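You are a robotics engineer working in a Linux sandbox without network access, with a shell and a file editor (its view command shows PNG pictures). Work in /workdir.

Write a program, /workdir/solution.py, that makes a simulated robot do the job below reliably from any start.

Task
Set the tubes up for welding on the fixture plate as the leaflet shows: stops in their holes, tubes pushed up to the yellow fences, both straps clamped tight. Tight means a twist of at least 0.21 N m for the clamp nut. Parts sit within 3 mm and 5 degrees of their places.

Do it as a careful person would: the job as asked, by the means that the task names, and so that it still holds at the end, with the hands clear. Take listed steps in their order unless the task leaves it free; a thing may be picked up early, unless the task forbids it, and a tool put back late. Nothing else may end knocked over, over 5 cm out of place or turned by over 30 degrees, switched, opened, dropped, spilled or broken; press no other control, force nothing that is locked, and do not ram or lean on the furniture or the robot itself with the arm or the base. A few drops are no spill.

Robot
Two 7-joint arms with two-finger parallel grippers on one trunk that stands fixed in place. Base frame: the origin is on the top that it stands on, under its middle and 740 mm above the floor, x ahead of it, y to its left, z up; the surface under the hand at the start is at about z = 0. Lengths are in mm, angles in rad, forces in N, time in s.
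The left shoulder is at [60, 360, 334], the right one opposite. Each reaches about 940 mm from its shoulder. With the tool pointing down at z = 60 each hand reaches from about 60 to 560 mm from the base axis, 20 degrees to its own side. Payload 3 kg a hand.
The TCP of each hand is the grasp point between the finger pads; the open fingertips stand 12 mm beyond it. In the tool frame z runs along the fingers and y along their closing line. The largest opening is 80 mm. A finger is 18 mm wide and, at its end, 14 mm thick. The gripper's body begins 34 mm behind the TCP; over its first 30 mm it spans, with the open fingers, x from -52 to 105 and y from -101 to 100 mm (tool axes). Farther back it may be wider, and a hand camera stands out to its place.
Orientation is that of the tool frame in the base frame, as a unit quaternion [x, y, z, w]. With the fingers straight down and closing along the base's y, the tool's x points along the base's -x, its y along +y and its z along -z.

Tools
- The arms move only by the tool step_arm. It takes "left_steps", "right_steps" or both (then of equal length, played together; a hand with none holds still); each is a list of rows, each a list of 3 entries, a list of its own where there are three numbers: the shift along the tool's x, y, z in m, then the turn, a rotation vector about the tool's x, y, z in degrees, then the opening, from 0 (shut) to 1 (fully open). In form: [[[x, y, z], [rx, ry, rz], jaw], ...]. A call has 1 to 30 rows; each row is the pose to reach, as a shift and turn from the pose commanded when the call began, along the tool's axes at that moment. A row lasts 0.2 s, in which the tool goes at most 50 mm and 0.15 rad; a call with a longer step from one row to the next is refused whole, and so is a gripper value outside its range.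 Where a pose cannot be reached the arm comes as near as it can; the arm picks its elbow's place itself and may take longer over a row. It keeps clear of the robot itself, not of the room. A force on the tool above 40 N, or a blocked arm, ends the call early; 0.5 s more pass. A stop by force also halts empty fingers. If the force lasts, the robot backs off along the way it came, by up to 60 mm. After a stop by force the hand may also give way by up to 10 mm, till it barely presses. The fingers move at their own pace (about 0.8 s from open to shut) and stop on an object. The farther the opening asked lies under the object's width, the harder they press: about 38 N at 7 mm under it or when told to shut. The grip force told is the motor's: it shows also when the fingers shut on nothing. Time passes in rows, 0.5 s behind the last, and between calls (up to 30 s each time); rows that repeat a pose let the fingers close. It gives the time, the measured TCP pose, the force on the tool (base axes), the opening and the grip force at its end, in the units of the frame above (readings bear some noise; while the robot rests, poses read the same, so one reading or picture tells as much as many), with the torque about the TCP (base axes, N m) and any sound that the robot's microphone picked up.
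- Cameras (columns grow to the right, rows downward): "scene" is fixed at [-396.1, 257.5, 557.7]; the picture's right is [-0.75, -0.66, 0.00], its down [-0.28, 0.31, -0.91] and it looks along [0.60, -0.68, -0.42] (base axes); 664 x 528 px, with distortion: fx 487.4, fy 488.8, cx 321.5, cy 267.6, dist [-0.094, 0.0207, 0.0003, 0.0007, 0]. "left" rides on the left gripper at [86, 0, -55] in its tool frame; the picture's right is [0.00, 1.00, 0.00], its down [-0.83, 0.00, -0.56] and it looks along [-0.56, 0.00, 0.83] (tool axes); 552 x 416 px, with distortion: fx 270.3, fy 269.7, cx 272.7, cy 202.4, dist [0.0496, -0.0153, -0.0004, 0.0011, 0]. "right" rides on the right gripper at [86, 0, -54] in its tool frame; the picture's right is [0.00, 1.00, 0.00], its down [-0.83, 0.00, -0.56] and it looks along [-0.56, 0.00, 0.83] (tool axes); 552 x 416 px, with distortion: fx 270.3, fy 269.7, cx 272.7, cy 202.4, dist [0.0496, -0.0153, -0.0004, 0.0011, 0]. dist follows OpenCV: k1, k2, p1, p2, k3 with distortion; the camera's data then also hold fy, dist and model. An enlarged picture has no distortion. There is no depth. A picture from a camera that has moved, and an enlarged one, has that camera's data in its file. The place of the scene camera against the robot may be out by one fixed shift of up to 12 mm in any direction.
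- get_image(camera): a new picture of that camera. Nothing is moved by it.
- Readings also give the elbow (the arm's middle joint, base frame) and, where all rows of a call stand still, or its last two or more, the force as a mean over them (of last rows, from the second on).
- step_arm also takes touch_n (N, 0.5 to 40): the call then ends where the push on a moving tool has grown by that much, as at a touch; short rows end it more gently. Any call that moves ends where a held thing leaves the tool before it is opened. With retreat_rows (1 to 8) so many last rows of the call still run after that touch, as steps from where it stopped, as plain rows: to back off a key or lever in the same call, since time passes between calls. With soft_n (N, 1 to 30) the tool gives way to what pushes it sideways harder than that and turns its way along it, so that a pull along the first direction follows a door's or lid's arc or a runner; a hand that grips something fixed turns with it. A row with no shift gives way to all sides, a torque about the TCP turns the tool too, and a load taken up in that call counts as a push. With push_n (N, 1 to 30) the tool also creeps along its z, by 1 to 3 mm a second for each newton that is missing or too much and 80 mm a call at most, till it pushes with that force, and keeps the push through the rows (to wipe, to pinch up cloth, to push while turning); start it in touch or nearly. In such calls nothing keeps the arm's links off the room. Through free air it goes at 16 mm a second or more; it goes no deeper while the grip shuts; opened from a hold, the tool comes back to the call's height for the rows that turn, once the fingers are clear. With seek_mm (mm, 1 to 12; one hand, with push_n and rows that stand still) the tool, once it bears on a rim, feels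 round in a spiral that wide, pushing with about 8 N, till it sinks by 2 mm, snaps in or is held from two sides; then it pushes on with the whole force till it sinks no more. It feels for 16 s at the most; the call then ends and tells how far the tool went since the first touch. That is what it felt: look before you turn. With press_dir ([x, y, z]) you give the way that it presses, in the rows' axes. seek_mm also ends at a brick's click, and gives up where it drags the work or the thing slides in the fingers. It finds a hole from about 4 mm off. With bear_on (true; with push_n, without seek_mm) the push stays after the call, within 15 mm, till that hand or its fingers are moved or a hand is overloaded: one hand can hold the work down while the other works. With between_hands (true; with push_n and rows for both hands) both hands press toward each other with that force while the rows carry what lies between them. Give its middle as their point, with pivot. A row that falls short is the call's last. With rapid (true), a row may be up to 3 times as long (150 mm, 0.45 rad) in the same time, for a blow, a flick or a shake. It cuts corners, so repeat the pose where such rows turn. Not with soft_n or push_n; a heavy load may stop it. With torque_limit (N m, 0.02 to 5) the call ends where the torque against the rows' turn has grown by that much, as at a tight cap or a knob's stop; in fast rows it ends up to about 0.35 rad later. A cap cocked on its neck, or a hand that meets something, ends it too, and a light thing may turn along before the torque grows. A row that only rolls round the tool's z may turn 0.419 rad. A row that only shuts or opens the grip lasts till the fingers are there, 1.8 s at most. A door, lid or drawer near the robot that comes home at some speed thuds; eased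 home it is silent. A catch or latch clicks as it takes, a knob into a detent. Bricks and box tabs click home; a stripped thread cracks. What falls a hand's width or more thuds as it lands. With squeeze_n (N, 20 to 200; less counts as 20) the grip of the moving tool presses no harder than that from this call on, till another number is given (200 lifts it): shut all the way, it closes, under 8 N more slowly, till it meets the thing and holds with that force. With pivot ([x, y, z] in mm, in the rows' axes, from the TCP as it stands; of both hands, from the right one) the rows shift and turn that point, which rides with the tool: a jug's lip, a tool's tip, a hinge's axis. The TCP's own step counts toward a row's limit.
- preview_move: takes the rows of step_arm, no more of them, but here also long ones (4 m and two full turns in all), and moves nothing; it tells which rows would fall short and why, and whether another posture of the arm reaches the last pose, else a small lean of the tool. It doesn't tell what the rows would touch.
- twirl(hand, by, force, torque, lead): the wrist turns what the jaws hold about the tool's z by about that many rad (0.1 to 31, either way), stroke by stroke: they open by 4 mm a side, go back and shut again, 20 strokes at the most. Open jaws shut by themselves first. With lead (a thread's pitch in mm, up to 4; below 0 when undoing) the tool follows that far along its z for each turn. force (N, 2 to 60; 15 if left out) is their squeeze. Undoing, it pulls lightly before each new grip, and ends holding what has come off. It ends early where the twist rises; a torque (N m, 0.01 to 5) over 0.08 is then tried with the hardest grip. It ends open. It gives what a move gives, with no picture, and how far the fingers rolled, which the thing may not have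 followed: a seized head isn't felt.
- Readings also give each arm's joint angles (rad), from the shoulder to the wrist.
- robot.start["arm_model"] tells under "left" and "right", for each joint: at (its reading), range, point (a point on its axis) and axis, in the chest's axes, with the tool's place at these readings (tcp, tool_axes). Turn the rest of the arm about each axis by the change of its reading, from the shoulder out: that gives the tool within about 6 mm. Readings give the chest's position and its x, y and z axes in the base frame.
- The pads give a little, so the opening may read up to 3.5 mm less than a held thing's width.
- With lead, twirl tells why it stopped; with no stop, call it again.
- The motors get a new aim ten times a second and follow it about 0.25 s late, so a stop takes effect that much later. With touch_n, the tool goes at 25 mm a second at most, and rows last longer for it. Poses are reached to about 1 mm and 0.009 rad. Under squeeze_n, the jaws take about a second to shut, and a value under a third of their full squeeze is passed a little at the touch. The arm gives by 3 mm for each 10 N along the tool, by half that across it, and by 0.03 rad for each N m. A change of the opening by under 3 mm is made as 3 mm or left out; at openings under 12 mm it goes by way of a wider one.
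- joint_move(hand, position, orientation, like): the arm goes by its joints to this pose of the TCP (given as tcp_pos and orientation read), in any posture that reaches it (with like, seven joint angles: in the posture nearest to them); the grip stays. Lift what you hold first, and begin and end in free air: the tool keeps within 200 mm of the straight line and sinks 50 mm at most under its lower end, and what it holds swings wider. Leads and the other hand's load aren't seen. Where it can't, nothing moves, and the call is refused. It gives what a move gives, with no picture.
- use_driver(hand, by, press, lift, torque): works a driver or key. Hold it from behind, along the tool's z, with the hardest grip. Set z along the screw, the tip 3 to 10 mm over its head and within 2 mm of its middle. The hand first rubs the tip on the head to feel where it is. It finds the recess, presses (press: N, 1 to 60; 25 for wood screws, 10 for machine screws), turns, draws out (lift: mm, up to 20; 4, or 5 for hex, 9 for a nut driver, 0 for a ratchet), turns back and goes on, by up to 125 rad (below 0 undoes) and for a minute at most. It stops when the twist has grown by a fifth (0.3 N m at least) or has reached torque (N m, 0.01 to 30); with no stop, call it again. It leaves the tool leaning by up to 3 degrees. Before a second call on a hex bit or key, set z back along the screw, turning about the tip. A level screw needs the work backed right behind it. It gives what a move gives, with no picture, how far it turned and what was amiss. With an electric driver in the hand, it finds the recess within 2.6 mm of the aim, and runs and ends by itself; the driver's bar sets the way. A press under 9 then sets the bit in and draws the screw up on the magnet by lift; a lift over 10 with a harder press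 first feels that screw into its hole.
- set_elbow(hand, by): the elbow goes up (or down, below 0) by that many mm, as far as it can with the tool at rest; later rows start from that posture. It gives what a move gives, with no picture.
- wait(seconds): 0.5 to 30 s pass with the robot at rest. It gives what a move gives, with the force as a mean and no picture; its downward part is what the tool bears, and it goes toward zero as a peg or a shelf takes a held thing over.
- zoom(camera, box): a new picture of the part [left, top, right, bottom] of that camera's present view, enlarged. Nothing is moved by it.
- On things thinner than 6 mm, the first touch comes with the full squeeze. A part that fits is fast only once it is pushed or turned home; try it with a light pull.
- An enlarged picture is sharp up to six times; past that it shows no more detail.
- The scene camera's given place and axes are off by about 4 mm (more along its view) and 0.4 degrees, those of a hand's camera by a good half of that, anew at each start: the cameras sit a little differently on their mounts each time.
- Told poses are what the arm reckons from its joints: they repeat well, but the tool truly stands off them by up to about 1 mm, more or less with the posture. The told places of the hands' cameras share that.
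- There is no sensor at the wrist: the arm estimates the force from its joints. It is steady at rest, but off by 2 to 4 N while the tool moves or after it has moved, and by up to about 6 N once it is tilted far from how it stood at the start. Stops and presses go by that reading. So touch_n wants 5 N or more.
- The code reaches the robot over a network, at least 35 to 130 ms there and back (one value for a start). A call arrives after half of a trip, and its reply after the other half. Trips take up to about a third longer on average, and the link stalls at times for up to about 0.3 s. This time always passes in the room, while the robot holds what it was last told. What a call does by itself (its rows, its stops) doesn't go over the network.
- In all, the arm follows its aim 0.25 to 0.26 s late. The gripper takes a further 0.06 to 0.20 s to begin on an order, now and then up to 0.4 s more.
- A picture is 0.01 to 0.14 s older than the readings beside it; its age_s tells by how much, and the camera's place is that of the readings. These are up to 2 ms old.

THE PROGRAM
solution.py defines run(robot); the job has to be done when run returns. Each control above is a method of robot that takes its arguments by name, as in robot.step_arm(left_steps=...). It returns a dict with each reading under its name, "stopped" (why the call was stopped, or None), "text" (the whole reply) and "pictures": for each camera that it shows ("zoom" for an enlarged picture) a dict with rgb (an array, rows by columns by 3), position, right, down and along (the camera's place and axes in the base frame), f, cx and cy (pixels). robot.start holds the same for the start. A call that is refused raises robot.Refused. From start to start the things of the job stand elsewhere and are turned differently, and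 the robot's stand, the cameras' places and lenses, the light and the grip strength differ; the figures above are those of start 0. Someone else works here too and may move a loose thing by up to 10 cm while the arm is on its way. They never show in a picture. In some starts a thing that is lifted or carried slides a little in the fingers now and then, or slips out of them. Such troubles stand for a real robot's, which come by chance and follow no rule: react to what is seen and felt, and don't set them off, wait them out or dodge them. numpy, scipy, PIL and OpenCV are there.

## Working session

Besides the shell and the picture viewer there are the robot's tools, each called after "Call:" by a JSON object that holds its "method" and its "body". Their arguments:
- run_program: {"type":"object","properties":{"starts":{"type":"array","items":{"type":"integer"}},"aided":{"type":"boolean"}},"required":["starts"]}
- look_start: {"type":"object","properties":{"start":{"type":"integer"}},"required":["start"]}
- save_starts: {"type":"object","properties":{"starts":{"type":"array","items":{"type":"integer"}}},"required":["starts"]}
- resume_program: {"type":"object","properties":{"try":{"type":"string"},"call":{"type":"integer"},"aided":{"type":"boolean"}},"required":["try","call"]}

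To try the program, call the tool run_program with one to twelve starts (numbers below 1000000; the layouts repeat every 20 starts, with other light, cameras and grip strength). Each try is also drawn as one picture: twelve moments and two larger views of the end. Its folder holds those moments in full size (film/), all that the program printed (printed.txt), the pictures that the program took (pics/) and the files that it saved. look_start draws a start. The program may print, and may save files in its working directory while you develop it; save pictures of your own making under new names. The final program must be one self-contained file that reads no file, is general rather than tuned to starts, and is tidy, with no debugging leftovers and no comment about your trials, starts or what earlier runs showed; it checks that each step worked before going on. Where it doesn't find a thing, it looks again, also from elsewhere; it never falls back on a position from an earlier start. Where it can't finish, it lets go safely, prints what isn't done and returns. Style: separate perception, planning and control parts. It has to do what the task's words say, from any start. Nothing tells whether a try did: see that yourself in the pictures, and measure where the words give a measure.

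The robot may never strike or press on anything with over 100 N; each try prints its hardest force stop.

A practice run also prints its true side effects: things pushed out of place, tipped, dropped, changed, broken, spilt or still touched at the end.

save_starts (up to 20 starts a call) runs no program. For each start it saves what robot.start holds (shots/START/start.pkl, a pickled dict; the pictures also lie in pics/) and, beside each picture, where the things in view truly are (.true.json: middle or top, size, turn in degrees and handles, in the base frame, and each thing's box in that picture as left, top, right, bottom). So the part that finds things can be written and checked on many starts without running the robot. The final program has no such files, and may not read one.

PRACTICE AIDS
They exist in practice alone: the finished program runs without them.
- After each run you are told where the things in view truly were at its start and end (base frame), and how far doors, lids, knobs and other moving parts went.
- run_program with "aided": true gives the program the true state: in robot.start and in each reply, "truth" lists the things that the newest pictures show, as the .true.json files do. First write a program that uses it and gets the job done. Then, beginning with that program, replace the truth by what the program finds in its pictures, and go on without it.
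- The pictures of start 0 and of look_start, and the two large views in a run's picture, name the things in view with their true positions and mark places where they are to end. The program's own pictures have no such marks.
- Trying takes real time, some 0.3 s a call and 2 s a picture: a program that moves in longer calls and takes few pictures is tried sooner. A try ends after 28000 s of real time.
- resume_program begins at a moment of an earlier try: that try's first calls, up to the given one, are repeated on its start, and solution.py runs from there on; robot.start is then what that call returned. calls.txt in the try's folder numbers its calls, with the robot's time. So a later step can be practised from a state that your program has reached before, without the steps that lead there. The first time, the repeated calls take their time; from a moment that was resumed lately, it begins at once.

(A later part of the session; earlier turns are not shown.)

```bash
cd /workdir && cat src/80_job.py
```

```text
# ======================================================================================
# The job: the leaflet's steps
# ======================================================================================

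ATTEMPTS = 10            # at one step
SETBACKS = 40            # in all
ERRANDS = 8              # to get at one part
OVERSHOOT = 1.2          # of a push against a fence
ASIDE, ASKEW = 2.6, np.radians(4)        # by which a part may be seen off its place

# How far above its place a part may first touch, and from how high it may be let go.
FIRST_TOUCH = {LONG_TUBE: 9, STRAP: 26, NUT: 7}
LAST_DROP = {STOP: 4, LONG_TUBE: 8, SHORT_TUBE: 7, STRAP: 5, NUT: SEATED}

STEPS = ([("put_in", STOP, seat) for seat in STOP_SEATS]
         + [("put_in", LONG_TUBE, FAR_TUBE_SEAT), ("push_home", LONG_TUBE, FAR_TUBE_SEAT),
            ("put_in", LONG_TUBE, NEAR_TUBE_SEAT), ("push_back", LONG_TUBE, NEAR_TUBE_SEAT)]
         + [("put_in", SHORT_TUBE, seat) for seat in SHORT_TUBE_SEATS]
         + [("look_over", LONG_TUBE, NEAR_TUBE_SEAT),
            ("push_home", SHORT_TUBE, SHORT_TUBE_SEATS[0]),
            ("push_home", LONG_TUBE, NEAR_TUBE_SEAT), ("check", LONG_TUBE, NEAR_TUBE_SEAT)]
         + [("put_in", STRAP, seat) for seat in STRAP_SEATS] + [("check", STRAP, STRAP_SEATS[-1])]
         + [(action, NUT, seat) for seat in NUT_SEATS for action in ("put_in", "tighten")]
         + [("check", NUT, NUT_SEATS[-1])])


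def drop_points(seat):
    """Where a part may be let go for a seat, as shifts along the plate's axes with costs."""
    if seat is FAR_TUBE_SEAT:
        return [((-21, -9, 0), 0.0)]
    if seat is NEAR_TUBE_SEAT:
        return [((x, -y, 0), y / 50) for x in (20, 28) for y in (9, 50, 80, 110)]
    if seat is SHORT_TUBE_SEATS[0]:
        return [((-0.6, -0.8, z), z / 2) for z in (5.5, 9.5)]
    if seat in SHORT_TUBE_SEATS:
        return [((-0.6, 0, 0), 0.0)]
    if seat in NUT_SEATS:
        return [((0, 0, THREAD_RUN), 0.0)]
    return [((0, 0, 0), 0.0)]


class Job:
    def __init__(self, robot):
        self.robot = robot
        self.hand = Hand(robot)
        self.scene = Scene()
        self.planner = Planner(self.scene)
        self.lookout = Lookout(self.hand, self.planner)

    # ---- moving one part ----

    def go_to(self, station):
        try:
            self.hand.travel(station, self.scene.solids())
        except Misfit:
            self.planner.failed.append(station.tool)
            raise

    def check_way(self, way, station, part=None):
        """Makes sure that a way which has been shifted is still free and in reach."""
        room = hand_clearance(between(way, 7), station.opening, self.scene.solids(part)).min()
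        if room < 0.3:
            raise Misfit("there is less room for the hand than it seemed")
        if not self.hand.reaches(*way):
            self.planner.failed.append(way[-1])
            self.hand.dead_ends.append(self.hand.joints)
            raise Misfit("the arm cannot follow the way")

    def hover_over(self, part, station):
        """Goes to a station and looks again; returns its way, fitted to the part."""
        self.go_to(station)
        planned = part.pose
        try:
            self.lookout.remeasure(part)
        except Trouble:
            self.planner.failed.append(station.tool)
            raise
        motion = part.pose @ planned.inverse()
        if part.kind.is_round and part.is_upright and planned.R[2, 2] > 0.9:
            motion = Pose(part.pose.p - planned.p)
        if np.trace(motion.R) < 2.9:
            raise Misfit(f"{part} lies otherwise than it seemed")
        way = station.moved(motion)
        self.check_way(way, station, part)
        return way

    def pick(self, transfer):
        part = transfer.part
        way = self.hover_over(part, transfer.pick)
        if self.hand.descend(way) > SEATED:
            self.planner.failed.append(way[-1])
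            raise Trouble(f"the fingers met something beside {part}")
        off = self.hand.pose.twist_to(way[-1]) * (1, 0, 1, 0, 1, 0)
        self.hand.grasp(part.kind, Pose().nudged(off) @ transfer.grip.tool.inverse())
        self.scene.parts.remove(part)
        self.hand.withdraw()
        if self.hand.was_stopped("passed its limit"):
            self.planner.failed.append(way[-1])
            self.hand.way_out = way[-2::-1]
            self.hand.sink(way[-1], step=3)
            self.let_go(transfer.pick, part.pose)
            raise Trouble(f"{part} does not come up")

    def carry(self, targets, station=None, exactly=True):
        """Brings the held part over one of the targets; returns the way down and the station."""
        hand, scene = self.hand, self.scene
        for _ in range(3):
            station = station or self.planner.placing(hand.held, hand.held.pose.inverse(), targets)
            if station is None:
                break
            try:
                self.go_to(station)
                shift = plate_shift(self.lookout.measure_held(exactly), scene)
                way = station.moved(station.label.shifted(shift)
                                    @ hand.held.pose.inverse() @ station.tool.inverse())
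                self.check_way(way, station)
                return way, station
            except Misfit:
                station = None
        return None

    def lower(self, way):
        """Sets the held part down, and tells whether it is deep enough to be let go."""
        hand, kind = self.hand, self.hand.held.kind
        if kind is STOP:
            hand.peck(way, PIN_LENGTH)
        elif kind is SHORT_TUBE:
            hand.tuck_in(way, *tucking(way[-1], hand.held, self.scene.plate))
        elif hand.descend(way, FIRST_TOUCH[kind]) > LAST_DROP[kind] and kind.bore:
            hand.feel_for_stud()
        hand.check_hold()
        if hand.is_blocked:
            self.planner.failed.append(way[-1])
        return hand.pose.p[2] - way[-1].p[2] <= LAST_DROP[kind]

    def let_go(self, station, rest):
        """Opens the fingers; the part drops to the level of the given pose."""
        kind, pose = self.hand.held.kind, self.hand.release(station.opening)
        level = Rotation.align_vectors([rest.R[:, 2]], [pose.R[:, 2]])[0].as_matrix()
        self.scene.parts.append(Part(kind, Pose((*pose.p[:2], rest.p[2]), level @ pose.R)))
        return self.scene.parts[-1]

    def set_aside(self, station=None):
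        """Lays the held part on the bare bench, or as near to it as the fingers allow."""
        hand = self.hand
        carried = station and self.carry([], station, exactly=False)
        for rise in (0, 3, 10, 25):
            choices = ([(pose.shifted(rise * UP), cost) for pose, cost in places]
                       for places in self.planner.resting_places(hand.held))
            carried = carried or first(self.carry(places, exactly=False) for places in choices)
            if carried:
                way, station = carried
                hand.descend([*way[:-1], way[-1].shifted(-rise * UP)], 4 + rise)
                self.let_go(station, station.label.shifted(-rise * UP))
                return hand.withdraw()
        raise Trouble(f"the {hand.held.kind.name} cannot be set down in this grip")

    def drag(self, stroke):
        hand, part = self.hand, stroke.part
        way = self.hover_over(part, stroke.station)
        rise = max(hand.descend(way[:3]), 0)
        if rise > 2 * SEATED:
            self.planner.failed.append(way[2])
            raise Trouble(f"the fingers met something above {part}")
        hand.draw(*(pose.shifted(rise * UP) for pose in way[2:4]))
        hand.way_out = way[4:]
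        hand.withdraw()
        part.pose = part.pose.shifted(way[3].p - way[2].p)
        self.lookout.remeasure(part)

    def shove(self, stroke, firmly=True):
        """Pushes a part against something firm, or else creeps up to the stroke's very end."""
        hand, way = self.hand, stroke.station.way
        self.go_to(stroke.station)
        self.check_way(way, stroke.station, stroke.part)
        if hand.descend(way[:3]) > SEATED:
            self.planner.failed.append(way[2])
            raise Trouble(f"the fingers met something beside {stroke.part}")
        heading = unit(way[3].p - way[2].p)
        hand.way_out = way[4:]
        hand.move(way[3].shifted((OVERSHOOT if firmly else -OVERSHOOT) * heading),
                  step=4, rest=1, touch_n=FIRM_TOUCH)
        if not firmly:
            hand.creep(way[3], heading, 2 * HOLE_PITCH if stroke.station.opening else 0)
        hand.move(hand.commanded.shifted(-3 * heading), step=3)
        hand.withdraw()
        stroke.part.pose = stroke.target

    def rake(self, raking):
        hand, station = self.hand, raking.stroke.station
        self.pick(raking.rake)
        self.go_to(station)
        self.lookout.measure_held(exactly=True)
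        start = station.way[2]
        shift = (start @ RAKE_GRIP.tool.inverse())(RAKE_TIP) - (start @ hand.held.pose)(RAKE_TIP)
        way = [pose.shifted(shift) for pose in station.way]
        self.check_way(way, station, raking.part)
        if hand.descend(way[:3]) < 8:
            hand.way_out = way[4:]
            hand.move(way[3], step=3, rest=2, touch_n=FIRM_TOUCH)
        else:
            self.planner.failed.append(way[2])
        hand.withdraw()
        raking.part.pose = raking.stroke.target
        self.set_aside(raking.rake.place)
        self.lookout.survey()

    def run_errand(self, errand):
        if errand.part.seat:
            self.scene.unseat(errand.part)
        if isinstance(errand, Transfer):
            self.pick(errand)
            self.set_aside(errand.place)
        elif isinstance(errand, Raking):
            self.rake(errand)
        elif errand.is_drag:
            self.drag(errand)
        else:
            self.shove(errand)

    def fetch(self, kind, targets):
        """Picks a part up in a grip that suits the targets, after making room if need be."""
        for _ in range(ERRANDS):
            if kind in (STRAP, NUT) and self.open_steps()[0][1] is not kind:
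                raise Misfit("what had to make way goes back first")
            parts = self.scene.loose(kind)
            parts = list(filter(self.scene.is_on_plate, parts)) or parts
            if not parts:
                raise Trouble(f"no loose {kind.name} is to be seen")
            transfer = self.planner.transfer(parts, targets)
            if transfer:
                self.pick(transfer)
                return transfer.place
            errand = first(map(self.planner.freeing, parts))
            if errand is None:
                break
            self.run_errand(errand)
        raise Trouble(f"no {kind.name} can be gripped")

    # ---- the steps ----

    def put_in(self, kind, seat):
        """Brings a part to its seat, or next to it if it is to be pushed or screwed home."""
        plate = self.scene.plate
        self.make_way(kind, seat)
        targets = [(plate @ seat.shifted(shift), cost) for shift, cost in drop_points(seat)]
        station = self.fetch(kind, targets)
        for _ in range(3 if kind is SHORT_TUBE else 2):
            carried = self.carry(targets, station)
            if not carried:
                raise Trouble(f"the {kind.name} cannot be put in with this grip")
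            way, station = carried
            if self.lower(way):
                break
            station = None
        else:
            raise Trouble(f"the {kind.name} does not go down into its place")
        rest = plate @ seat
        if kind is NUT:
            rest = rest.shifted((THREAD_RUN - self.hand.start_thread(self.scene.furniture)) * UP)
        part = self.let_go(station, rest)
        part.seat = seat
        if kind.is_round:
            part.pose = rest

    def make_way(self, kind, seat):
        """Takes stray parts off the plate, and those that bar the way to a seat."""
        scene = self.scene
        barring = scene.barring(kind, seat)
        if seat in STOP_SEATS[:2] and scene.seated(NEAR_TUBE_SEAT):
            self.push_home(LONG_TUBE, NEAR_TUBE_SEAT)
            if not self.planner.can_seat(kind, seat):
                barring = scene.barring(LONG_TUBE, NEAR_TUBE_SEAT)
        for part in barring:
            scene.unseat(part)
        for _ in range(ERRANDS):
            errand = first(self.planner.freeing(part, 2 * (kind is STRAP or not part.kind.is_round))
                           for part in sorted(scene.loose(), key=lambda p: p.kind is LONG_TUBE)
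                           if part.kind is not kind and scene.is_on_plate(part))
            if errand is None:
                break
            self.run_errand(errand)
        if kind is LONG_TUBE and any(map(scene.is_on_plate, scene.loose(SHORT_TUBE))):
            raise Trouble("a short tube bars the way for a long one")

    def push_home(self, kind, seat):
        """Pushes a tube up to the left fence and across to its place, till it is seen there.

        The near tube goes across first, so that it does not rub along its stops.
        """
        part, place = self.scene.seated(seat), self.scene.plate @ seat
        for tolerance in (1.1, 1.1, 1.5, 1.9, 2.1, 2.3, 2.6):
            self.lookout.inspect(part)
            along, across, _ = part.pose.R.T @ (place.p - part.pose.p)
            askew = abs(np.sin(part.pose.yaw - place.yaw)) * kind.half[0]
            is_short = kind is LONG_TUBE and abs(along) > tolerance + 0.3
            is_aside = abs(across) + askew / 2 > tolerance
            if not is_short and not is_aside:
                return
            across_first = is_aside and not (is_short and seat is FAR_TUBE_SEAT)
            stroke = (across_first and self.planner.closing_up(part, across)
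                      or is_short and self.planner.shoving(part, 0, along))
            if stroke:
                (self.drag if stroke.is_drag else self.shove)(stroke)
        raise Trouble(f"{part} does not go home")

    def push_back(self, _, seat):
        """Brings the near tube close to its stops, so that the short ones fit in.

        A push against the stops would lift them out of their holes.
        """
        scene, tube = self.scene, self.scene.seated(seat)
        if all(map(scene.seated, SHORT_TUBE_SEATS)):
            return
        for tolerance in (0.5, 0.5, 0.5, 0.6, 0.6, 0.7, 0.8, 0.9, 1.0):
            self.lookout.inspect(tube)
            along = tube.pose.inverse()(scene.plate(seat.p))[0]
            if abs(along) > 14:
                stroke = self.planner.shoving(tube, 0, along - 7 * np.sign(along))
            elif scene.gaps_at_stops(tube).max() > tolerance:
                stroke = self.planner.backing(tube)
            else:
                return self.look_over()
            if stroke:
                self.shove(stroke, firmly=False)
        raise Trouble(f"{tube} does not go back to its stops")

    def reach_round(self, nut):
        """Brings the open fingers round a nut; returns their winder, the station and the way."""
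        hand, station = self.hand, self.planner.turning(nut)
        if station is None:
            raise Trouble(f"there is no room to turn {nut}")
        self.planner.failed.append(station.tool)
        self.go_to(station)
        way = station.moved(Pose(plate_shift(hand.look(), self.scene)))
        self.check_way(way, station, nut)
        height = hand.feel_nut(way)
        hand.set_opening(station.opening)
        if hand.descend([*way[:-1], way[-1].shifted(max(height, 0) * UP)]) > SEATED:
            raise Trouble(f"the fingers met something beside {nut}")
        return Winder(hand, way[-1].p, height, self.scene.furniture), station, way

    def tighten(self, _, seat):
        """Runs a nut down on its strap, draws it tight and proves it."""
        nut = self.scene.seated(seat)
        winder, station, way = self.reach_round(nut)
        try:
            winder.run_down()
        finally:
            nut.pose = (self.scene.plate @ seat).shifted(winder.centre - winder.seat)
        winder.draw_tight()
        winder.prove()
        self.go_to(station)
        if self.hand.feel_nut(way) > SEATED:
            raise Misfit(f"{nut} is not down on its strap")

    def square(self, strap):
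        """Eases the nut on a strap that has turned under it, and pushes the strap straight."""
        nut = self.scene.nut_over(strap)
        nut.done.clear()
        winder = self.reach_round(nut)[0]
        if winder.height < SEATED:
            winder.loosen()
        for _ in range(7):
            self.lookout.inspect(strap)
            if self.scene.off_seat(strap, strap.seat)[2] < ASKEW / 2:
                return
            stroke = self.planner.squaring(strap)
            if stroke:
                self.shove(stroke, firmly=False)
        raise Trouble(f"{strap} does not come straight")

    def look_over(self, *_):
        self.lookout.check_fixture()

    def check(self, *_):
        """Measures all parts on the fixture, and opens the steps again for those that are off."""
        scene = self.scene
        self.look_over()
        for part in scene.parts:
            if part.seat is not None and not part.kind.is_round:
                along, across, turn = scene.off_seat(part, part.seat)
                if np.hypot(along, across) > ASIDE or turn > ASKEW:
                    if part.kind is not STRAP:
                        scene.reopen(part)
                    elif turn > ASKEW and scene.nut_over(part):
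                        self.square(part)
                    else:
                        scene.unseat(part)
                    raise Misfit(f"{part} was {np.hypot(along, across):.1f} mm and "
                                 f"{np.degrees(turn):.1f} degrees off")

    def open_steps(self):
        return [(action, kind, seat) for action, kind, seat in STEPS
                if not self.scene.seated(seat)
                or action not in {"put_in", *self.scene.seated(seat).done}]

    def free_hand(self):
        self.hand.withdraw()
        if self.hand.held:
            self.set_aside()

    def recover(self, attempt):
        """After trouble: empties the hand and looks round."""
        for _ in range(3):
            try:
                self.free_hand()
                return self.lookout.survey(attempt)
            except Trouble as trouble:
                print(f"Once more: {trouble}.")
        raise Trouble("the hand cannot get free")

    def work(self):
        """Takes the first open step, till none is left."""
        rest_left_arm(self.robot)
        self.lookout.first_survey()
        setbacks = []
        while self.open_steps():
            action, kind, seat = step = self.open_steps()[0]
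            if setbacks.count(step) >= ATTEMPTS or len(setbacks) >= SETBACKS:
                raise Trouble(f"the attempts with the {kind.name} have run out")
            try:
                getattr(self, action)(kind, seat)
                self.hand.withdraw()
                self.scene.seated(seat).done.add(action)
            except Misfit as misfit:
                print(f"Planning anew: {misfit}.")
                setbacks.append(step)
                if self.hand.held:
                    self.recover(len(setbacks))
            except Trouble as trouble:
                print(f"Looking again: {trouble}.")
                setbacks.append(step)
                self.recover(len(setbacks))

    def run(self):
        try:
            self.work()
            print("The tubes are set up and both straps are clamped.")
        except Trouble as trouble:
            print(f"The job is not finished: {trouble}.")
            print("Not done: " + ", ".join(f"{action.replace('_', ' ')} ({kind.name})"
                                           for action, kind, _ in self.open_steps()) + ".")
            try:
                self.free_hand()
            except Trouble as further:
                print(f"The hand stays as it is: {further}.")


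def run(robot):
    Job(robot).run()
```

```bash
cd /workdir && cat src/50_handling.py
```

```text
# ======================================================================================
# Planning: grips, and the hand's ways to them
# ======================================================================================

PAD_MIDDLE = 3.0         # beyond the TCP
LEAST_ROOM = 1.2
EASY_ROOM = 6.0
CRAMPED = 5.0            # the cost from which a stroke is likely to knock something
DRAG_OPENING = 40.0
DRAG_LENGTHS = (15, 25, 37, 50, 65, 80, 100, 120, 150)
DRAG_PITCHES = (0, 15, -15, -22, 30, -30, -38, 42)
BENCH_FRICTION = 0.7     # at the most
LAG = 5.0                # by which a dragged or swept part may stay behind
STRAP_LEVER = 62.0       # from its stud to where a strap is pushed round
STEEPEST = np.cos(np.radians(67))
RIGHTING = ((-36, -5), (56, 5), (-33, -7), (53, 7), (-40, -5), (61, 5))      # slant, offset
PLAYS = (16.0, 10.0, 6.0)                        # by which the jaws may be wider than a part
EXITS = ((55, 0), (32, 30), (40, 0), (9, 48))    # first up, then back along the fingers
TUCK = ((-3.4, 19.5, 4), (0.5, 19.5, 4), (0.7, 19, 0), (0, 17, 0))      # along, height, slant


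@dataclass
class Grip:
    tool: Pose               # in the part's frame
    cost: float


@dataclass
class Station:
    """A working pose of the tool, and the straight way to it from a hovering pose."""
    way: list
    opening: float
    postures: np.ndarray     # at the hovering pose
    costs: np.ndarray        # of each posture
    label: object = None

    @property
    def cost(self):
        return self.costs.min()

    @property
    def tool(self):
        return self.way[-1]

    def moved(self, motion):
        return [motion @ pose for pose in self.way]


@dataclass
class Transfer:
    part: Part
    grip: Grip
    pick: Station
    place: Station

    @property
    def cost(self):
        return self.grip.cost + self.pick.cost + self.place.cost


@dataclass
class Stroke:
    """A part is pushed or dragged; the way is hover, start, end and the way back up."""
    part: Part
    station: Station
    target: Pose
    is_drag: bool = False

    @property
    def cost(self):
        return self.station.cost


@dataclass
class Raking:
    """A round part is swept out with the end of a tube, which is picked up for that."""
    rake: Transfer
    stroke: Stroke

    @property
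    def part(self):
        return self.stroke.part


def cheapest(plans):
    return min(filter(None, plans), key=lambda plan: plan.cost, default=None)


def pad_pose(point, yaw, pitch):
    """The tool pose that has the middle of the pads at the point."""
    return Pose(point, tool_axes(yaw, pitch)) @ Pose((0, 0, -PAD_MIDDLE))


def lowest_tip(pitch):
    """How far the fingertips reach below the middle of the pads."""
    return 9 * (np.cos(pitch) + abs(np.sin(pitch)))


def tip_pose(point, yaw, pitch):
    """The tool pose that has the lower edge of the fingertips, or their flat end, at the point."""
    return Pose(point, tool_axes(yaw, pitch)) @ Pose((9 * np.sign(pitch), 0, -FINGER_REACH))


NUT_GRIP = Pose((0, 0, 10.0), tool_axes(0))      # so high that the fingertips clear the strap
RAKE_SLANT = np.radians(30)
RAKE_GRIP = Grip(pad_pose((18, 0, lowest_tip(RAKE_SLANT) - 4.5), 0, RAKE_SLANT), 0.0)
RAKE_TIP = LONG_TUBE.half * (-1, 0, -1)


def righting_grips(kind):
    """At a slant that lets the hand stand a lying round part up."""
    rises, share = ((7, 10), 1.0) if kind is STOP else ([11], 0.5)
    for rise, (degrees, aside) in itertools.product(rises, RIGHTING):
        yield Grip(pad_pose((share * aside, 0, rise), 0, np.radians(degrees)), rise / 3)


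def end_on_grips(kind):
    middle = Pose((0, 0, (kind.half[2] - resting_height(kind)) / 2), turn_about(0, np.pi / 2))
    for yaw, aside, degrees in itertools.product((0, np.pi), (0, 4, -4), (0, 30)):
        yield Grip(middle @ pad_pose((aside, 0, 3), yaw, np.radians(degrees)),
                   4 + abs(aside) / 4 + degrees / 25)


def stop_grips(roughly):
    """From above and from the side; if need be also end on, and past the pin."""
    for degrees, (rise, cost) in itertools.product((0, 15, -15, 28, -25, -32, 40, 48),
                                                   ((3, 0), (7, 0.8), (10, 2))):
        yield Grip(pad_pose((0, 0, rise), 0, np.radians(degrees)), cost + abs(degrees) / 25)
    yield from righting_grips(STOP)
    spots = ((3, 0), (3, -4), (7, 0)) if roughly else [(3, 0)]
    for degrees, (rise, along) in itertools.product((90, -90, 70, -70, 110, -110, 135), spots):
        yield Grip(pad_pose((np.sign(degrees) * rise, 0, along), 0, np.radians(degrees)),
                   1 + abs(abs(degrees) - 90) / 25 + (rise - along) / 3)
    if roughly:
        yield from end_on_grips(STOP)
        for degrees, aside in ((143, 7), (-123, -7), (-118, -7), (180, 0), (160, 0), (-155, 0)):
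            yield Grip(pad_pose((aside, 0, -9), 0, np.radians(degrees)), 4.0)


def nut_grips(roughly):
    """From above; if need be also aslant, and in the ways that suit a nut on its rim."""
    pitches = np.radians((0, 18, -18, 35, 50) if roughly else [0])
    for gap, pitch in itertools.product((2, 4), pitches):
        yield Grip(pad_pose((0, 0, lowest_tip(pitch) + gap - NUT.half[2]), 0, pitch),
                   gap / 2 - 1 + 3 * abs(pitch))
    if roughly:
        yield from righting_grips(NUT)
        yield from end_on_grips(NUT)
        for degrees in (90, 70, 115):
            yield Grip(pad_pose((5, 0, 2), 0, np.radians(degrees)), 3 + abs(degrees - 90) / 25)


def bar_grips(kind):
    depths = ((10, 0),) if kind is STRAP else ((17, 0), (12, 0.8), (8, 2))
    farthest = 40 if kind is LONG_TUBE else 36
    for (depth, cost), offset, degrees in itertools.product(
            depths, (-farthest, -24, -12, 0, 12, 24, farthest), (0, 15, -15, 30)):
        pitch = np.radians(degrees)
        end_unseen = kind is SHORT_TUBE and offset + kind.half[0] > CAMERA_PLACE[0] - 6
        yield Grip(pad_pose((offset, 0, kind.half[2] - depth + lowest_tip(pitch)), 0, pitch),
                   cost + (offset / 20) ** 2 + abs(degrees) / 12 + end_unseen)


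@lru_cache(None)
def grips_of(kind, roughly=False):
    """The ways to hold a part, the best first; more will do if it is only to be set aside."""
    grips = (stop_grips(roughly) if kind is STOP else nut_grips(roughly) if kind is NUT
             else bar_grips(kind))
    palm, solids = as_balls(PALM_POINTS), Part(kind, Pose()).solids
    return sorted((grip for grip in grips if load_clearance([grip.tool], palm, solids)[0] > 5),
                  key=lambda grip: grip.cost)


def is_steep(tool):
    return -tool.R[2, 2] > STEEPEST and abs(tool.R[2, 1]) < 0.2


def between(poses, spacing):
    """Poses along the straight lines through the given ones."""
    out = [poses[0]]
    for a, b in zip(poses, poses[1:]):
        twist = a.twist_to(b)
        count = int(np.linalg.norm(twist[:3]) / spacing) + 1
        out += [a.nudged(twist * (k + 1) / count) for k in range(count)]
    return out


def load_clearance(tools, load, solids):
    return clearance(carried(load, np.array([t.p for t in tools]),
                             np.array([t.R for t in tools])), solids)


def ways_to(tool, opening, solids, load, rise=0.0):
    """Free ways from a hovering pose to the tool pose; what is held comes down the last bit."""
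    for up, back in EXITS:
        above = tool.shifted(max(up, rise) * UP)
        way = [above @ Pose((0, 0, -back)), above, tool] if back else [above, tool]
        path = between(way, 7)
        room = hand_clearance(path, opening, solids)
        if room[0] < 10 or room.min() < LEAST_ROOM:
            continue
        if hand_clearance(path, opening, ROBOT_SOLIDS).min() < 0:
            continue
        if len(load):
            room = load_clearance(between(way[:-1], 7), load, solids + ROBOT_SOLIDS[1:])
            if room[0] < 4 or room.min() < 2:
                continue
        yield way


def pushed(bar, line, spot):
    """Where a bar ends that is pushed up to a line, squarely or at one spot near an end."""
    near, far = sorted(line.inverse()(bar.ends), key=lambda end: abs(end[0] - (spot or 0)))
    along = (near[0] + far[0]) / 2
    pivot = far + 0.2 * (near - far)
    slope = 0.0 if spot is None else pivot[1] / (pivot[0] - spot)
    return line @ Pose((along, slope * (along - (spot or 0)), 0), rot_z(slope))


def tipping(bar, spot, way):
    """By how much a spot on a bar's top is too far ahead to draw it that way without a roll."""
    across, (_, width, height) = bar.pose.R[:, 1], bar.kind.size
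    lead = np.sign(way @ across) * (spot - bar.pose.p) @ across
    return max(lead + BENCH_FRICTION * height * abs(way @ across) - width / 2, 0)


def tucking(tool, held, plate):
    """Tool poses on the way down to the given one, with a short tube in the fingers.

    Its far end goes in first and is put against the far tube; then the near end follows.
    """
    edge = Pose(tool(held.pose.p), plate.R) @ Pose(SHORT_TUBE.half * (1, 0, -1))
    on_plate = edge.shifted((plate.p[2] - edge.p[2]) * UP)
    return [on_plate @ Pose((along, 0, height), rot_y(np.radians(degrees))) @ edge.inverse() @ tool
            for along, height, degrees in TUCK]


def posture_costs(joints, room):
    return 0.6 * awkwardness(joints) + 2.0 * (1 - np.minimum(room, 30) / 30) ** 2


class Planner:
    """Finds grips and ways for the jobs of the hand among the things of a scene."""

    def __init__(self, scene, failed=()):
        self.scene = scene
        self.failed = list(failed)   # tool poses that did not work out

    def doubt(self, tool):
        return sum(4.0 for other in self.failed if np.linalg.norm(other.p - tool.p) < 12
                   and np.trace(other.R.T @ tool.R) > 2.9)

    def station(self, options, width, solids, load=NO_LOAD, rise=0.0, worst=np.inf):
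        """The best of the options (tool pose, cost, label) for jaws round a part that wide."""
        options = [o for o in options if is_steep(o[0])]
        if options:
            outside = hand_clearance([o[0] for o in options], width + PLAYS[-1], ROBOT_SOLIDS)
            options = [o for o, room in zip(options, outside) if room >= 0]
        ranked = []
        for narrowness, play in enumerate(PLAYS):
            if not options:
                break
            tools = [o[0] for o in options]
            room = hand_clearance(tools, width + play, solids)
            beside = hand_clearance([t.shifted(4.5 * UP) for t in tools], width + play, solids)
            for (tool, cost, label), a, b in zip(options, room, beside):
                if a >= LEAST_ROOM:
                    cost += 0.4 * narrowness + 0.6 * max(EASY_ROOM - b, 0) + self.doubt(tool)
                    ranked.append((cost, tool, width + play, label))
            options = [o for o, b in zip(options, beside) if b < EASY_ROOM]
        best, tried = None, set()
        for cost, tool, opening, label in sorted(ranked, key=lambda r: r[0]):
            if cost >= (min(best.cost - 0.3, worst) if best else worst):
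                break
            if id(tool) in tried or not len(postures_along([tool], solids)[0]):
                tried.add(id(tool))
                continue
            for detour, way in enumerate(ways_to(tool, opening, solids, load, rise)):
                tried.add(id(tool))
                joints, room = postures_along(between(way, 30), solids + ROBOT_SOLIDS)
                if len(joints):
                    costs = cost + 0.2 * detour + posture_costs(joints, room)
                    if best is None or costs.min() < best.cost:
                        best = Station(way, opening, joints, costs, label)
                    break
        return best if best and best.cost < worst else None

    def picking(self, part, grip, worst=np.inf, askew=False):
        """Jaws that come askew to a lying stop turn it as they shut."""
        load = Part(part.kind, grip.inverse()).balls
        poses = [(Pose(part.pose.p, rot_z(angle) @ part.pose.R), 5 * abs(angle))
                 for angle in ((0.2, -0.2, 0.4, -0.4) if askew else [0])]
        options = [(pose @ turn @ grip, cost, None)
                   for pose, cost in poses for turn in part.kind.turns]
        return self.station(options, span(part.kind, grip) + 8 * askew, self.scene.solids(part),
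                            load, 0.0, worst)

    def placing(self, part, grip, targets, worst=np.inf):
        """Targets are pairs of a pose for the part and its cost; the label is the pose taken."""
        load = Part(part.kind, grip.inverse()).balls
        options = [(target @ turn @ grip, cost, target @ turn)
                   for target, cost in targets for turn in part.kind.turns]
        return self.station(options, span(part.kind, grip), self.scene.solids(part),
                            load, 30.0, worst)

    def transfer(self, parts, targets, roughly=False, askew=False):
        """The best way to bring one of the parts to one of the targets in a single grip."""
        best = None
        for grip in grips_of(parts[0].kind, roughly):
            worst = best.cost - 0.3 - grip.cost if best else np.inf
            if worst <= 0:
                break
            picks = [(part, self.picking(part, grip.tool, worst, askew)) for part in parts]
            picks = [(part, pick) for part, pick in picks if pick]
            if picks:
                part, pick = min(picks, key=lambda pair: pair[1].cost)
                place = self.placing(part, grip.tool, targets, worst - pick.cost)
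                if place:
                    best = Transfer(part, grip, pick, place)
        return best

    def turning(self, nut):
        """The station at a nut's seat from which the hand can roll the farthest."""
        solids, found = self.scene.solids(nut), []
        for turn in NUT.turns[::2]:
            tool = self.scene.plate @ nut.seat @ turn @ NUT_GRIP
            station = self.station([(tool, 0.0, None)], NUT.width, solids, rise=30)
            if station:
                few, way = np.argsort(station.costs)[:4], between(station.way, 30)
                joints = station.postures[few]
                for last, tool in zip(way, way[1:]):
                    joints = follow(joints, last, tool)
                spans = [np.ptp(roll_range(q, station.opening, self.scene.furniture))
                         for q in joints]
                found.append(replace(station, postures=station.postures[few],
                                     costs=station.costs[few] + 6 / np.clip(spans, 0.1, 3.3)))
        return min(found, key=lambda station: station.cost, default=None)

    def viewing(self, point, distance, yaws, pitches, solids):
        """The best station from which the camera looks at a point; early options are preferred."""
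        best = None
        for (i, yaw), (j, pitch) in itertools.product(enumerate(yaws), enumerate(pitches)):
            cost = 0.7 * i + 0.5 * j
            if best and cost >= best.cost:
                continue
            axes = tool_axes(np.radians(yaw), np.radians(pitch))
< truncated lines 349-380 >
...       load_clearance(path, load, parts).min() - EASY_ROOM)
                if room < 2 or hand_clearance(path, opening, ROBOT_SOLIDS).min() < 0:
                    continue
                joints, free = postures_along(between(way, 30), others + ROBOT_SOLIDS)
                costs = (cost + 0.6 * max(EASY_ROOM - room, 0) + self.doubt(start)
                         + posture_costs(joints, free))
                if len(joints) and (best is None or costs.min() < best.cost):
                    best = Station(way, opening, joints, costs)
                break
        return best and Stroke(part, best, target)

    def shoving(self, part, axis, travel, spots=None, opening=0.0):
        """The fingers push a bar along its axis 0 or 1; early spots on its face are preferred."""
        half, sign = part.kind.half, np.sign(travel)
        if spots is None:
            spots = half[0] * np.array([0, .18, -.18, .36, -.36, .55, -.55]) if axis else (0, 3, -3)
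        way, across = sign * part.pose.R[:, axis], part.pose.R[:, 1 - axis]
        heading, options = np.arctan2(way[1], way[0]), []
        tips = finger_points(opening)
        for quarter, degrees, height in itertools.product(
                range(0, 4, 2 if opening else 1), (0, 15, -15, 30, -30, 45, 55),
                range(7, part.kind.size[2] - 4, 7)):
            axes = tool_axes(heading + quarter * np.pi / 2, np.radians(degrees))
            points = tips @ axes.T
            lowest = points[:, 2].min()
            front = (points[points[:, 2] < lowest + 2 * half[2] - height] @ way).max()
            for (rank, spot), gap in itertools.product(enumerate(spots), (9, 4)):
                p = (part.pose.p + spot * across - (half[axis] + front + gap) * way
                     + (height - half[2] - lowest) * UP)
                cost = 0.3 * rank + abs(degrees) / 20 + (height > 7) * 0.4 + (gap < 9) * 1.0
                options.append((Pose(p, axes), cost, gap))
        best = cheapest(self.stroking(part, part.pose.shifted((abs(travel) + gap) * way),
                                      [o[:2] for o in options if o[2] == gap], opening)
                        for gap in (9, 4))
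        return best and replace(best, target=part.pose.shifted(abs(travel) * way))

    def backing(self, tube):
        """A push that brings the near tube toward its stops, but not against either of them.

        Spread fingers push in its middle; where one end is well ahead, shut ones push the other.
        """
        gaps, plate = self.scene.gaps_at_stops(tube), self.scene.plate
        slope = (gaps[0] - gaps[1]) / (STOP_SEATS[0].p[1] - STOP_SEATS[1].p[1])
        is_even = gaps.min() > 0.2 * np.ptp(gaps) + 0.2
        pushes = [(0, 66), (20, 66), (-20, 66), (0, 36)] if is_even else []
        pushes += [(np.copysign(spot, slope), 0) for spot in (118, 125)]
        planner = Planner(self.scene.without([tube]), self.failed)
        for spot, opening in pushes:
            gap = gaps.mean() + slope * spot + abs(slope) * (opening / 2 + FINGER_THICKNESS)
            travel = gap - (0.0 if opening else 0.1 * max(gaps.min(), 0))
            square = Part(LONG_TUBE, plate @ BACKED_UP.shifted((gap, 0, 0)))
            stroke = travel > 0.2 and planner.shoving(square, 1, travel, [spot], opening)
            if stroke:
                target = pushed(tube, stroke.target, None if opening else spot)
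                return Stroke(tube, stroke.station, target)
        return None

    def squaring(self, strap):
        """A push near an end that turns a strap about its stud, toward its place."""
        turn = np.clip(wrap(self.scene.plate.yaw - strap.pose.yaw, np.pi), -0.35, 0.35)
        target = Pose(strap.pose.p, rot_z(strap.pose.yaw + turn))
        planner, strokes = Planner(self.scene.without([strap]), self.failed), []
        for side in (1, -1):
            travel = side * (STRAP_LEVER + FINGER_THICKNESS) * np.tan(turn)
            square = Part(STRAP, target @ Pose((0, -travel, 0)))
            strokes.append(planner.shoving(square, 1, travel, [side * STRAP_LEVER]))
        stroke = cheapest(strokes)
        return stroke and Stroke(strap, stroke.station, target)

    def can_pick(self, part, easily=True):
        """Whether one of the best grips fits with room to spare, or else any grip at all."""
        kind, solids = part.kind, self.scene.solids(part)
        play, room, worst, few = (PLAYS[1], EASY_ROOM, 4, 8) if easily else (PLAYS[2], 2.5, 9, None)
        grips = [(grip.tool, [t for t in (part.pose @ turn @ grip.tool for turn in kind.turns)
                              if is_steep(t) and t.R[2, 2] < -0.8])
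                 for grip in grips_of(kind, not easily)]
        for grip, tools in [pair for pair in grips if pair[1]][:few]:
            raised = [tool.shifted(4.5 * UP) for tool in tools]
            if (hand_clearance(raised, span(kind, grip) + play, solids).max() >= room
                    and self.picking(part, grip, worst)):
                return True
        return False

    def can_seat(self, kind, seat):
        return any(self.placing(Part(kind, seat), grip.tool, [(self.scene.plate @ seat, 0.0)])
                   for grip in grips_of(kind))

    def escapes(self, part, lengths, ways, easily=True):
        """Straight, free moves that end where the part can be picked, as ways and lengths."""
        others = self.scene.solids(part)[1:] + ROBOT_BASES
        least = np.minimum(clearances(part.balls[None], others)[0] - 0.5, 8.0 if easily else 3.0)
        planner = Planner(self.scene.without([part]))
        for length, way in itertools.product(lengths, ways):
            swept = part.balls + np.linspace(0, length, 8)[1:, None, None] * np.r_[way, 0]
            ends = [Part(part.kind, part.pose.shifted(way * far)) for far in (length - LAG, length)]
            if ((clearances(swept, others) >= least).all() and ends[1].pose.p[0] > 30
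                    and self.scene.is_on_plate(part) == self.scene.is_on_plate(ends[1])
                    and all(planner.can_pick(end, easily) for end in ends)):
                yield way, length

    def drawing(self, part, shift):
        """The fingertips press on a part's top and draw it along; on a bar they are spread."""
        is_round, middle = part.kind.is_round, part.pose.p
        top = Pose((*middle[:2], part.top), rot_z(part.heading))
        if is_round:
            spots = [(0, 0), (4, 0), (-4, 0), (0, 4), (0, -4)]
        else:
            alongs = (0, 60, -60, 85, -85) if part.seat is NEAR_TUBE_SEAT else (0, 15)
            spots = itertools.product(alongs, range(-6, 7, 2))
        options = []
        for turn, (x, y), pitch in itertools.product(part.kind.turns[::1 + is_round], spots,
                                                     np.radians(DRAG_PITCHES)):
            tool = top @ turn @ tip_pose((x, y, 0), np.pi / 2, pitch)
            spot = top(turn((x, y, 0)))
            risk = 0.0 if is_round or not pitch else tipping(part, spot, unit(shift))
            options.append((tool, 3 * abs(pitch) + abs(x) / 30 + abs(y) / 6 + risk / 2))
        stroke = self.stroking(part, part.pose.shifted(shift), options,
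                               0.0 if is_round else DRAG_OPENING)
        return stroke and replace(stroke, is_drag=True)

    def closing_up(self, bar, travel):
        """Moves a bar sideways up to something firm; by its top if it is cramped behind it."""
        stroke = self.shoving(bar, 1, travel)
        if stroke and stroke.cost < CRAMPED:
            return stroke
        return self.drawing(bar, (travel + np.copysign(LAG, travel)) * bar.pose.R[:, 1])

    def dragging(self, part):
        """Draws a part to where it can be gripped; lengthwise if it would else roll."""
        if part.kind is STOP and part.is_upright:
            return None
        degrees = ((0, 180, 20, -20, 160, -160) if part.is_lying
                   else (90, -90, 60, -60, 120, -120, 30, -30, 150, -150, 0, 180))
        ways = rot_z(part.heading + np.radians(degrees))[..., 0]
        return first(self.drawing(part, way * length) for easily in (True, False)
                     for way, length in self.escapes(part, DRAG_LENGTHS, ways, easily))

    def sweeping(self, part):
        """A stroke with the low end of a held tube, for a round part out of the hand's reach."""
        grip = RAKE_GRIP.tool
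        load, tip = Part(LONG_TUBE, grip.inverse()).balls, grip.inverse()(RAKE_TIP)
        ways = [way for way in circle(24) if way[0] > -0.1 or part.pose.p[0] > 300]
        for way, length in self.escapes(part, (45, 70, 95, 120, 150), ways):
            options = []
            for side, overlap, skew, degrees, gap in itertools.product(
                    (1, -1), range(-8, 21, 4), (0, 12, -12), (0, 5, -5, -10), (8, 4)):
                face = rot_z(np.radians(skew)) @ way
                yaw = np.arctan2(face[1], face[0]) - side * np.pi / 2
                axes = tool_axes(yaw, np.radians(degrees))
                behind = ((part.pose.p - part.balls[:, :3]) @ face).max() + part.kind.half[0]
                point = (part.pose.p - (behind + gap + LONG_TUBE.half[1]) * face
                         + overlap * side * np.cross(UP, face))
                tool = Pose((*point[:2], part.bottom + 4) - axes @ tip, axes)
                if load_clearance([tool], load, self.scene.solids() + ROBOT_BASES)[0] > 2:
                    cost = abs(overlap - 8) / 3 + abs(skew) / 12 + abs(degrees) / 10 + (gap < 8)
                    options.append((tool, cost))
            target = part.pose.shifted(way * (length + 8))
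            stroke = self.stroking(part, target, options, LONG_TUBE.width, load)
            if stroke:
                return stroke
        return None

    def raking(self, part):
        """The sweep with a long tube, which is then put back where it lay."""
        for tube in self.scene.loose(LONG_TUBE):
            pick = self.picking(tube, RAKE_GRIP.tool)
            if pick:
                put_back = replace(pick, label=pick.tool @ RAKE_GRIP.tool.inverse())
                stroke = self.sweeping(part)
                return stroke and Raking(Transfer(tube, RAKE_GRIP, pick, put_back), stroke)
        return None

    def toppling(self, strap):
        """A slowly rising push at the top of a strap that stands on its edge, to lay it flat."""
        (length, _, thickness), axes = STRAP.size, rot_z(strap.pose.yaw)
        top = Part(replace(STRAP, size=(length, thickness, 15)),
                   Pose(strap.pose.p + 3.5 * UP, axes))
        planner, options = Planner(self.scene.without([strap]), self.failed), []
        for side in (1, -1):
            fallen = strap.turned(axes).pose.shifted(side * 22 * axes[:, 1])
            balls = Part(STRAP, fallen.shifted(10 * UP)).balls
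            room = clearance(balls[None], planner.scene.solids())[0]
            stroke = planner.shoving(top, 1, side * 36)
            if stroke:
                stroke.station.way[3] = stroke.station.way[3].shifted(11 * UP)
                options.append((stroke.cost - room / 3, Stroke(strap, stroke.station, fallen)))
        return min(options, key=lambda option: option[0])[1] if options else None

    def free_places(self, part, count=6):
        """Poses on the bare bench at which a part can be set down, with their costs."""
        kind, solids = part.kind, self.scene.solids(part)[1:] + ROBOT_SOLIDS
        turns = [rot_z(0), ACROSS] if not kind.is_round else [np.eye(3)]
        lift = (self.scene.floor + resting_height(kind)) * UP
        poses = [Pose(p + lift, turn) for p in self.scene.bare for turn in turns]
        balls = np.array([Part(kind, pose).balls for pose in poses])
        room = np.minimum(clearance(balls, solids), balls[..., 0].min(1))
        headroom = clearance(np.array([[(*pose.p[:2], 160, 90)] for pose in poses]), solids)
        middle = self.scene.plate((-50, -110, 0))
        costs = (np.array([np.linalg.norm(pose.p - middle) for pose in poses]) / 200
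                 + (FAR - room) / 15 + (FAR - headroom) / 40)
        chosen = []
        for k in np.argsort(costs):
            if len(chosen) < count and room[k] > 25 and headroom[k] > 20 and all(
                    np.linalg.norm(poses[k].p - poses[j].p) > 45 for j in chosen):
                chosen.append(k)
        return [(poses[k], costs[k] - costs[chosen[0]]) for k in chosen]

    def lying_places(self, part):
        """Free places for a round part on its side, so turned that it can be stood up."""
        kind, planner = part.kind, Planner(self.scene.without([part]))
        lowered = (kind.half[0] - resting_height(kind)) * UP
        grips = list(righting_grips(kind))[:2]
        places = [(Pose(pose.p + lowered, lying_axes(heading)), cost)
                  for pose, cost in self.free_places(part, 12)
                  for heading in np.arange(8) * np.pi / 4]
        return [(pose, cost) for pose, cost in places
                if any(planner.picking(Part(kind, pose), grip.tool, 5.0) for grip in grips)]

    def resting_places(self, part):
        """Lists of free places for a part: upright, else on its side, else on its head."""
        upright = self.free_places(part)
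        yield upright
        if part.kind.is_round:
            yield self.lying_places(part)
        if part.kind is STOP:
            yield [(pose.shifted(-PIN_LENGTH * UP) @ UPSIDE_DOWN, cost) for pose, cost in upright]

    def freeing(self, part, depth=2):
        """The next errand that helps a part out into the open."""
        if part.kind is STRAP and not part.is_upright:
            return self.toppling(part)
        transfer = first(self.transfer([part], places, True, askew)
                         for askew in sorted({False, part.is_lying})
                         for places in self.resting_places(part))
        if transfer or not depth:
            return transfer
        near = sorted((other for other in self.scene.movable() if other is not part),
                      key=lambda other: other.solids[0].distance(part.balls[:, :3]).min()
                      + 20 * (other.seat is not None))
        removals = [few for count in range(4) for few in itertools.combinations(near[:3], count)]
        removals.append(near[:5])
        for last_resort, removed in itertools.product(range(1 + part.kind.is_round), removals):
            trial = Planner(self.scene.without(removed), self.failed)
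            if last_resort:
                errand = (not self.scene.is_on_plate(part) and trial.raking(part)
                          or removed and trial.can_pick(part, easily=False) or trial.dragging(part))
            else:
                errand = (removed and trial.can_pick(part)
                          or not part.kind.is_round and trial.dragging(part))
            if errand and removed:
                errand = first(self.freeing(other, depth - 1) for other in removed)
            if errand:
                return errand
        return None
```

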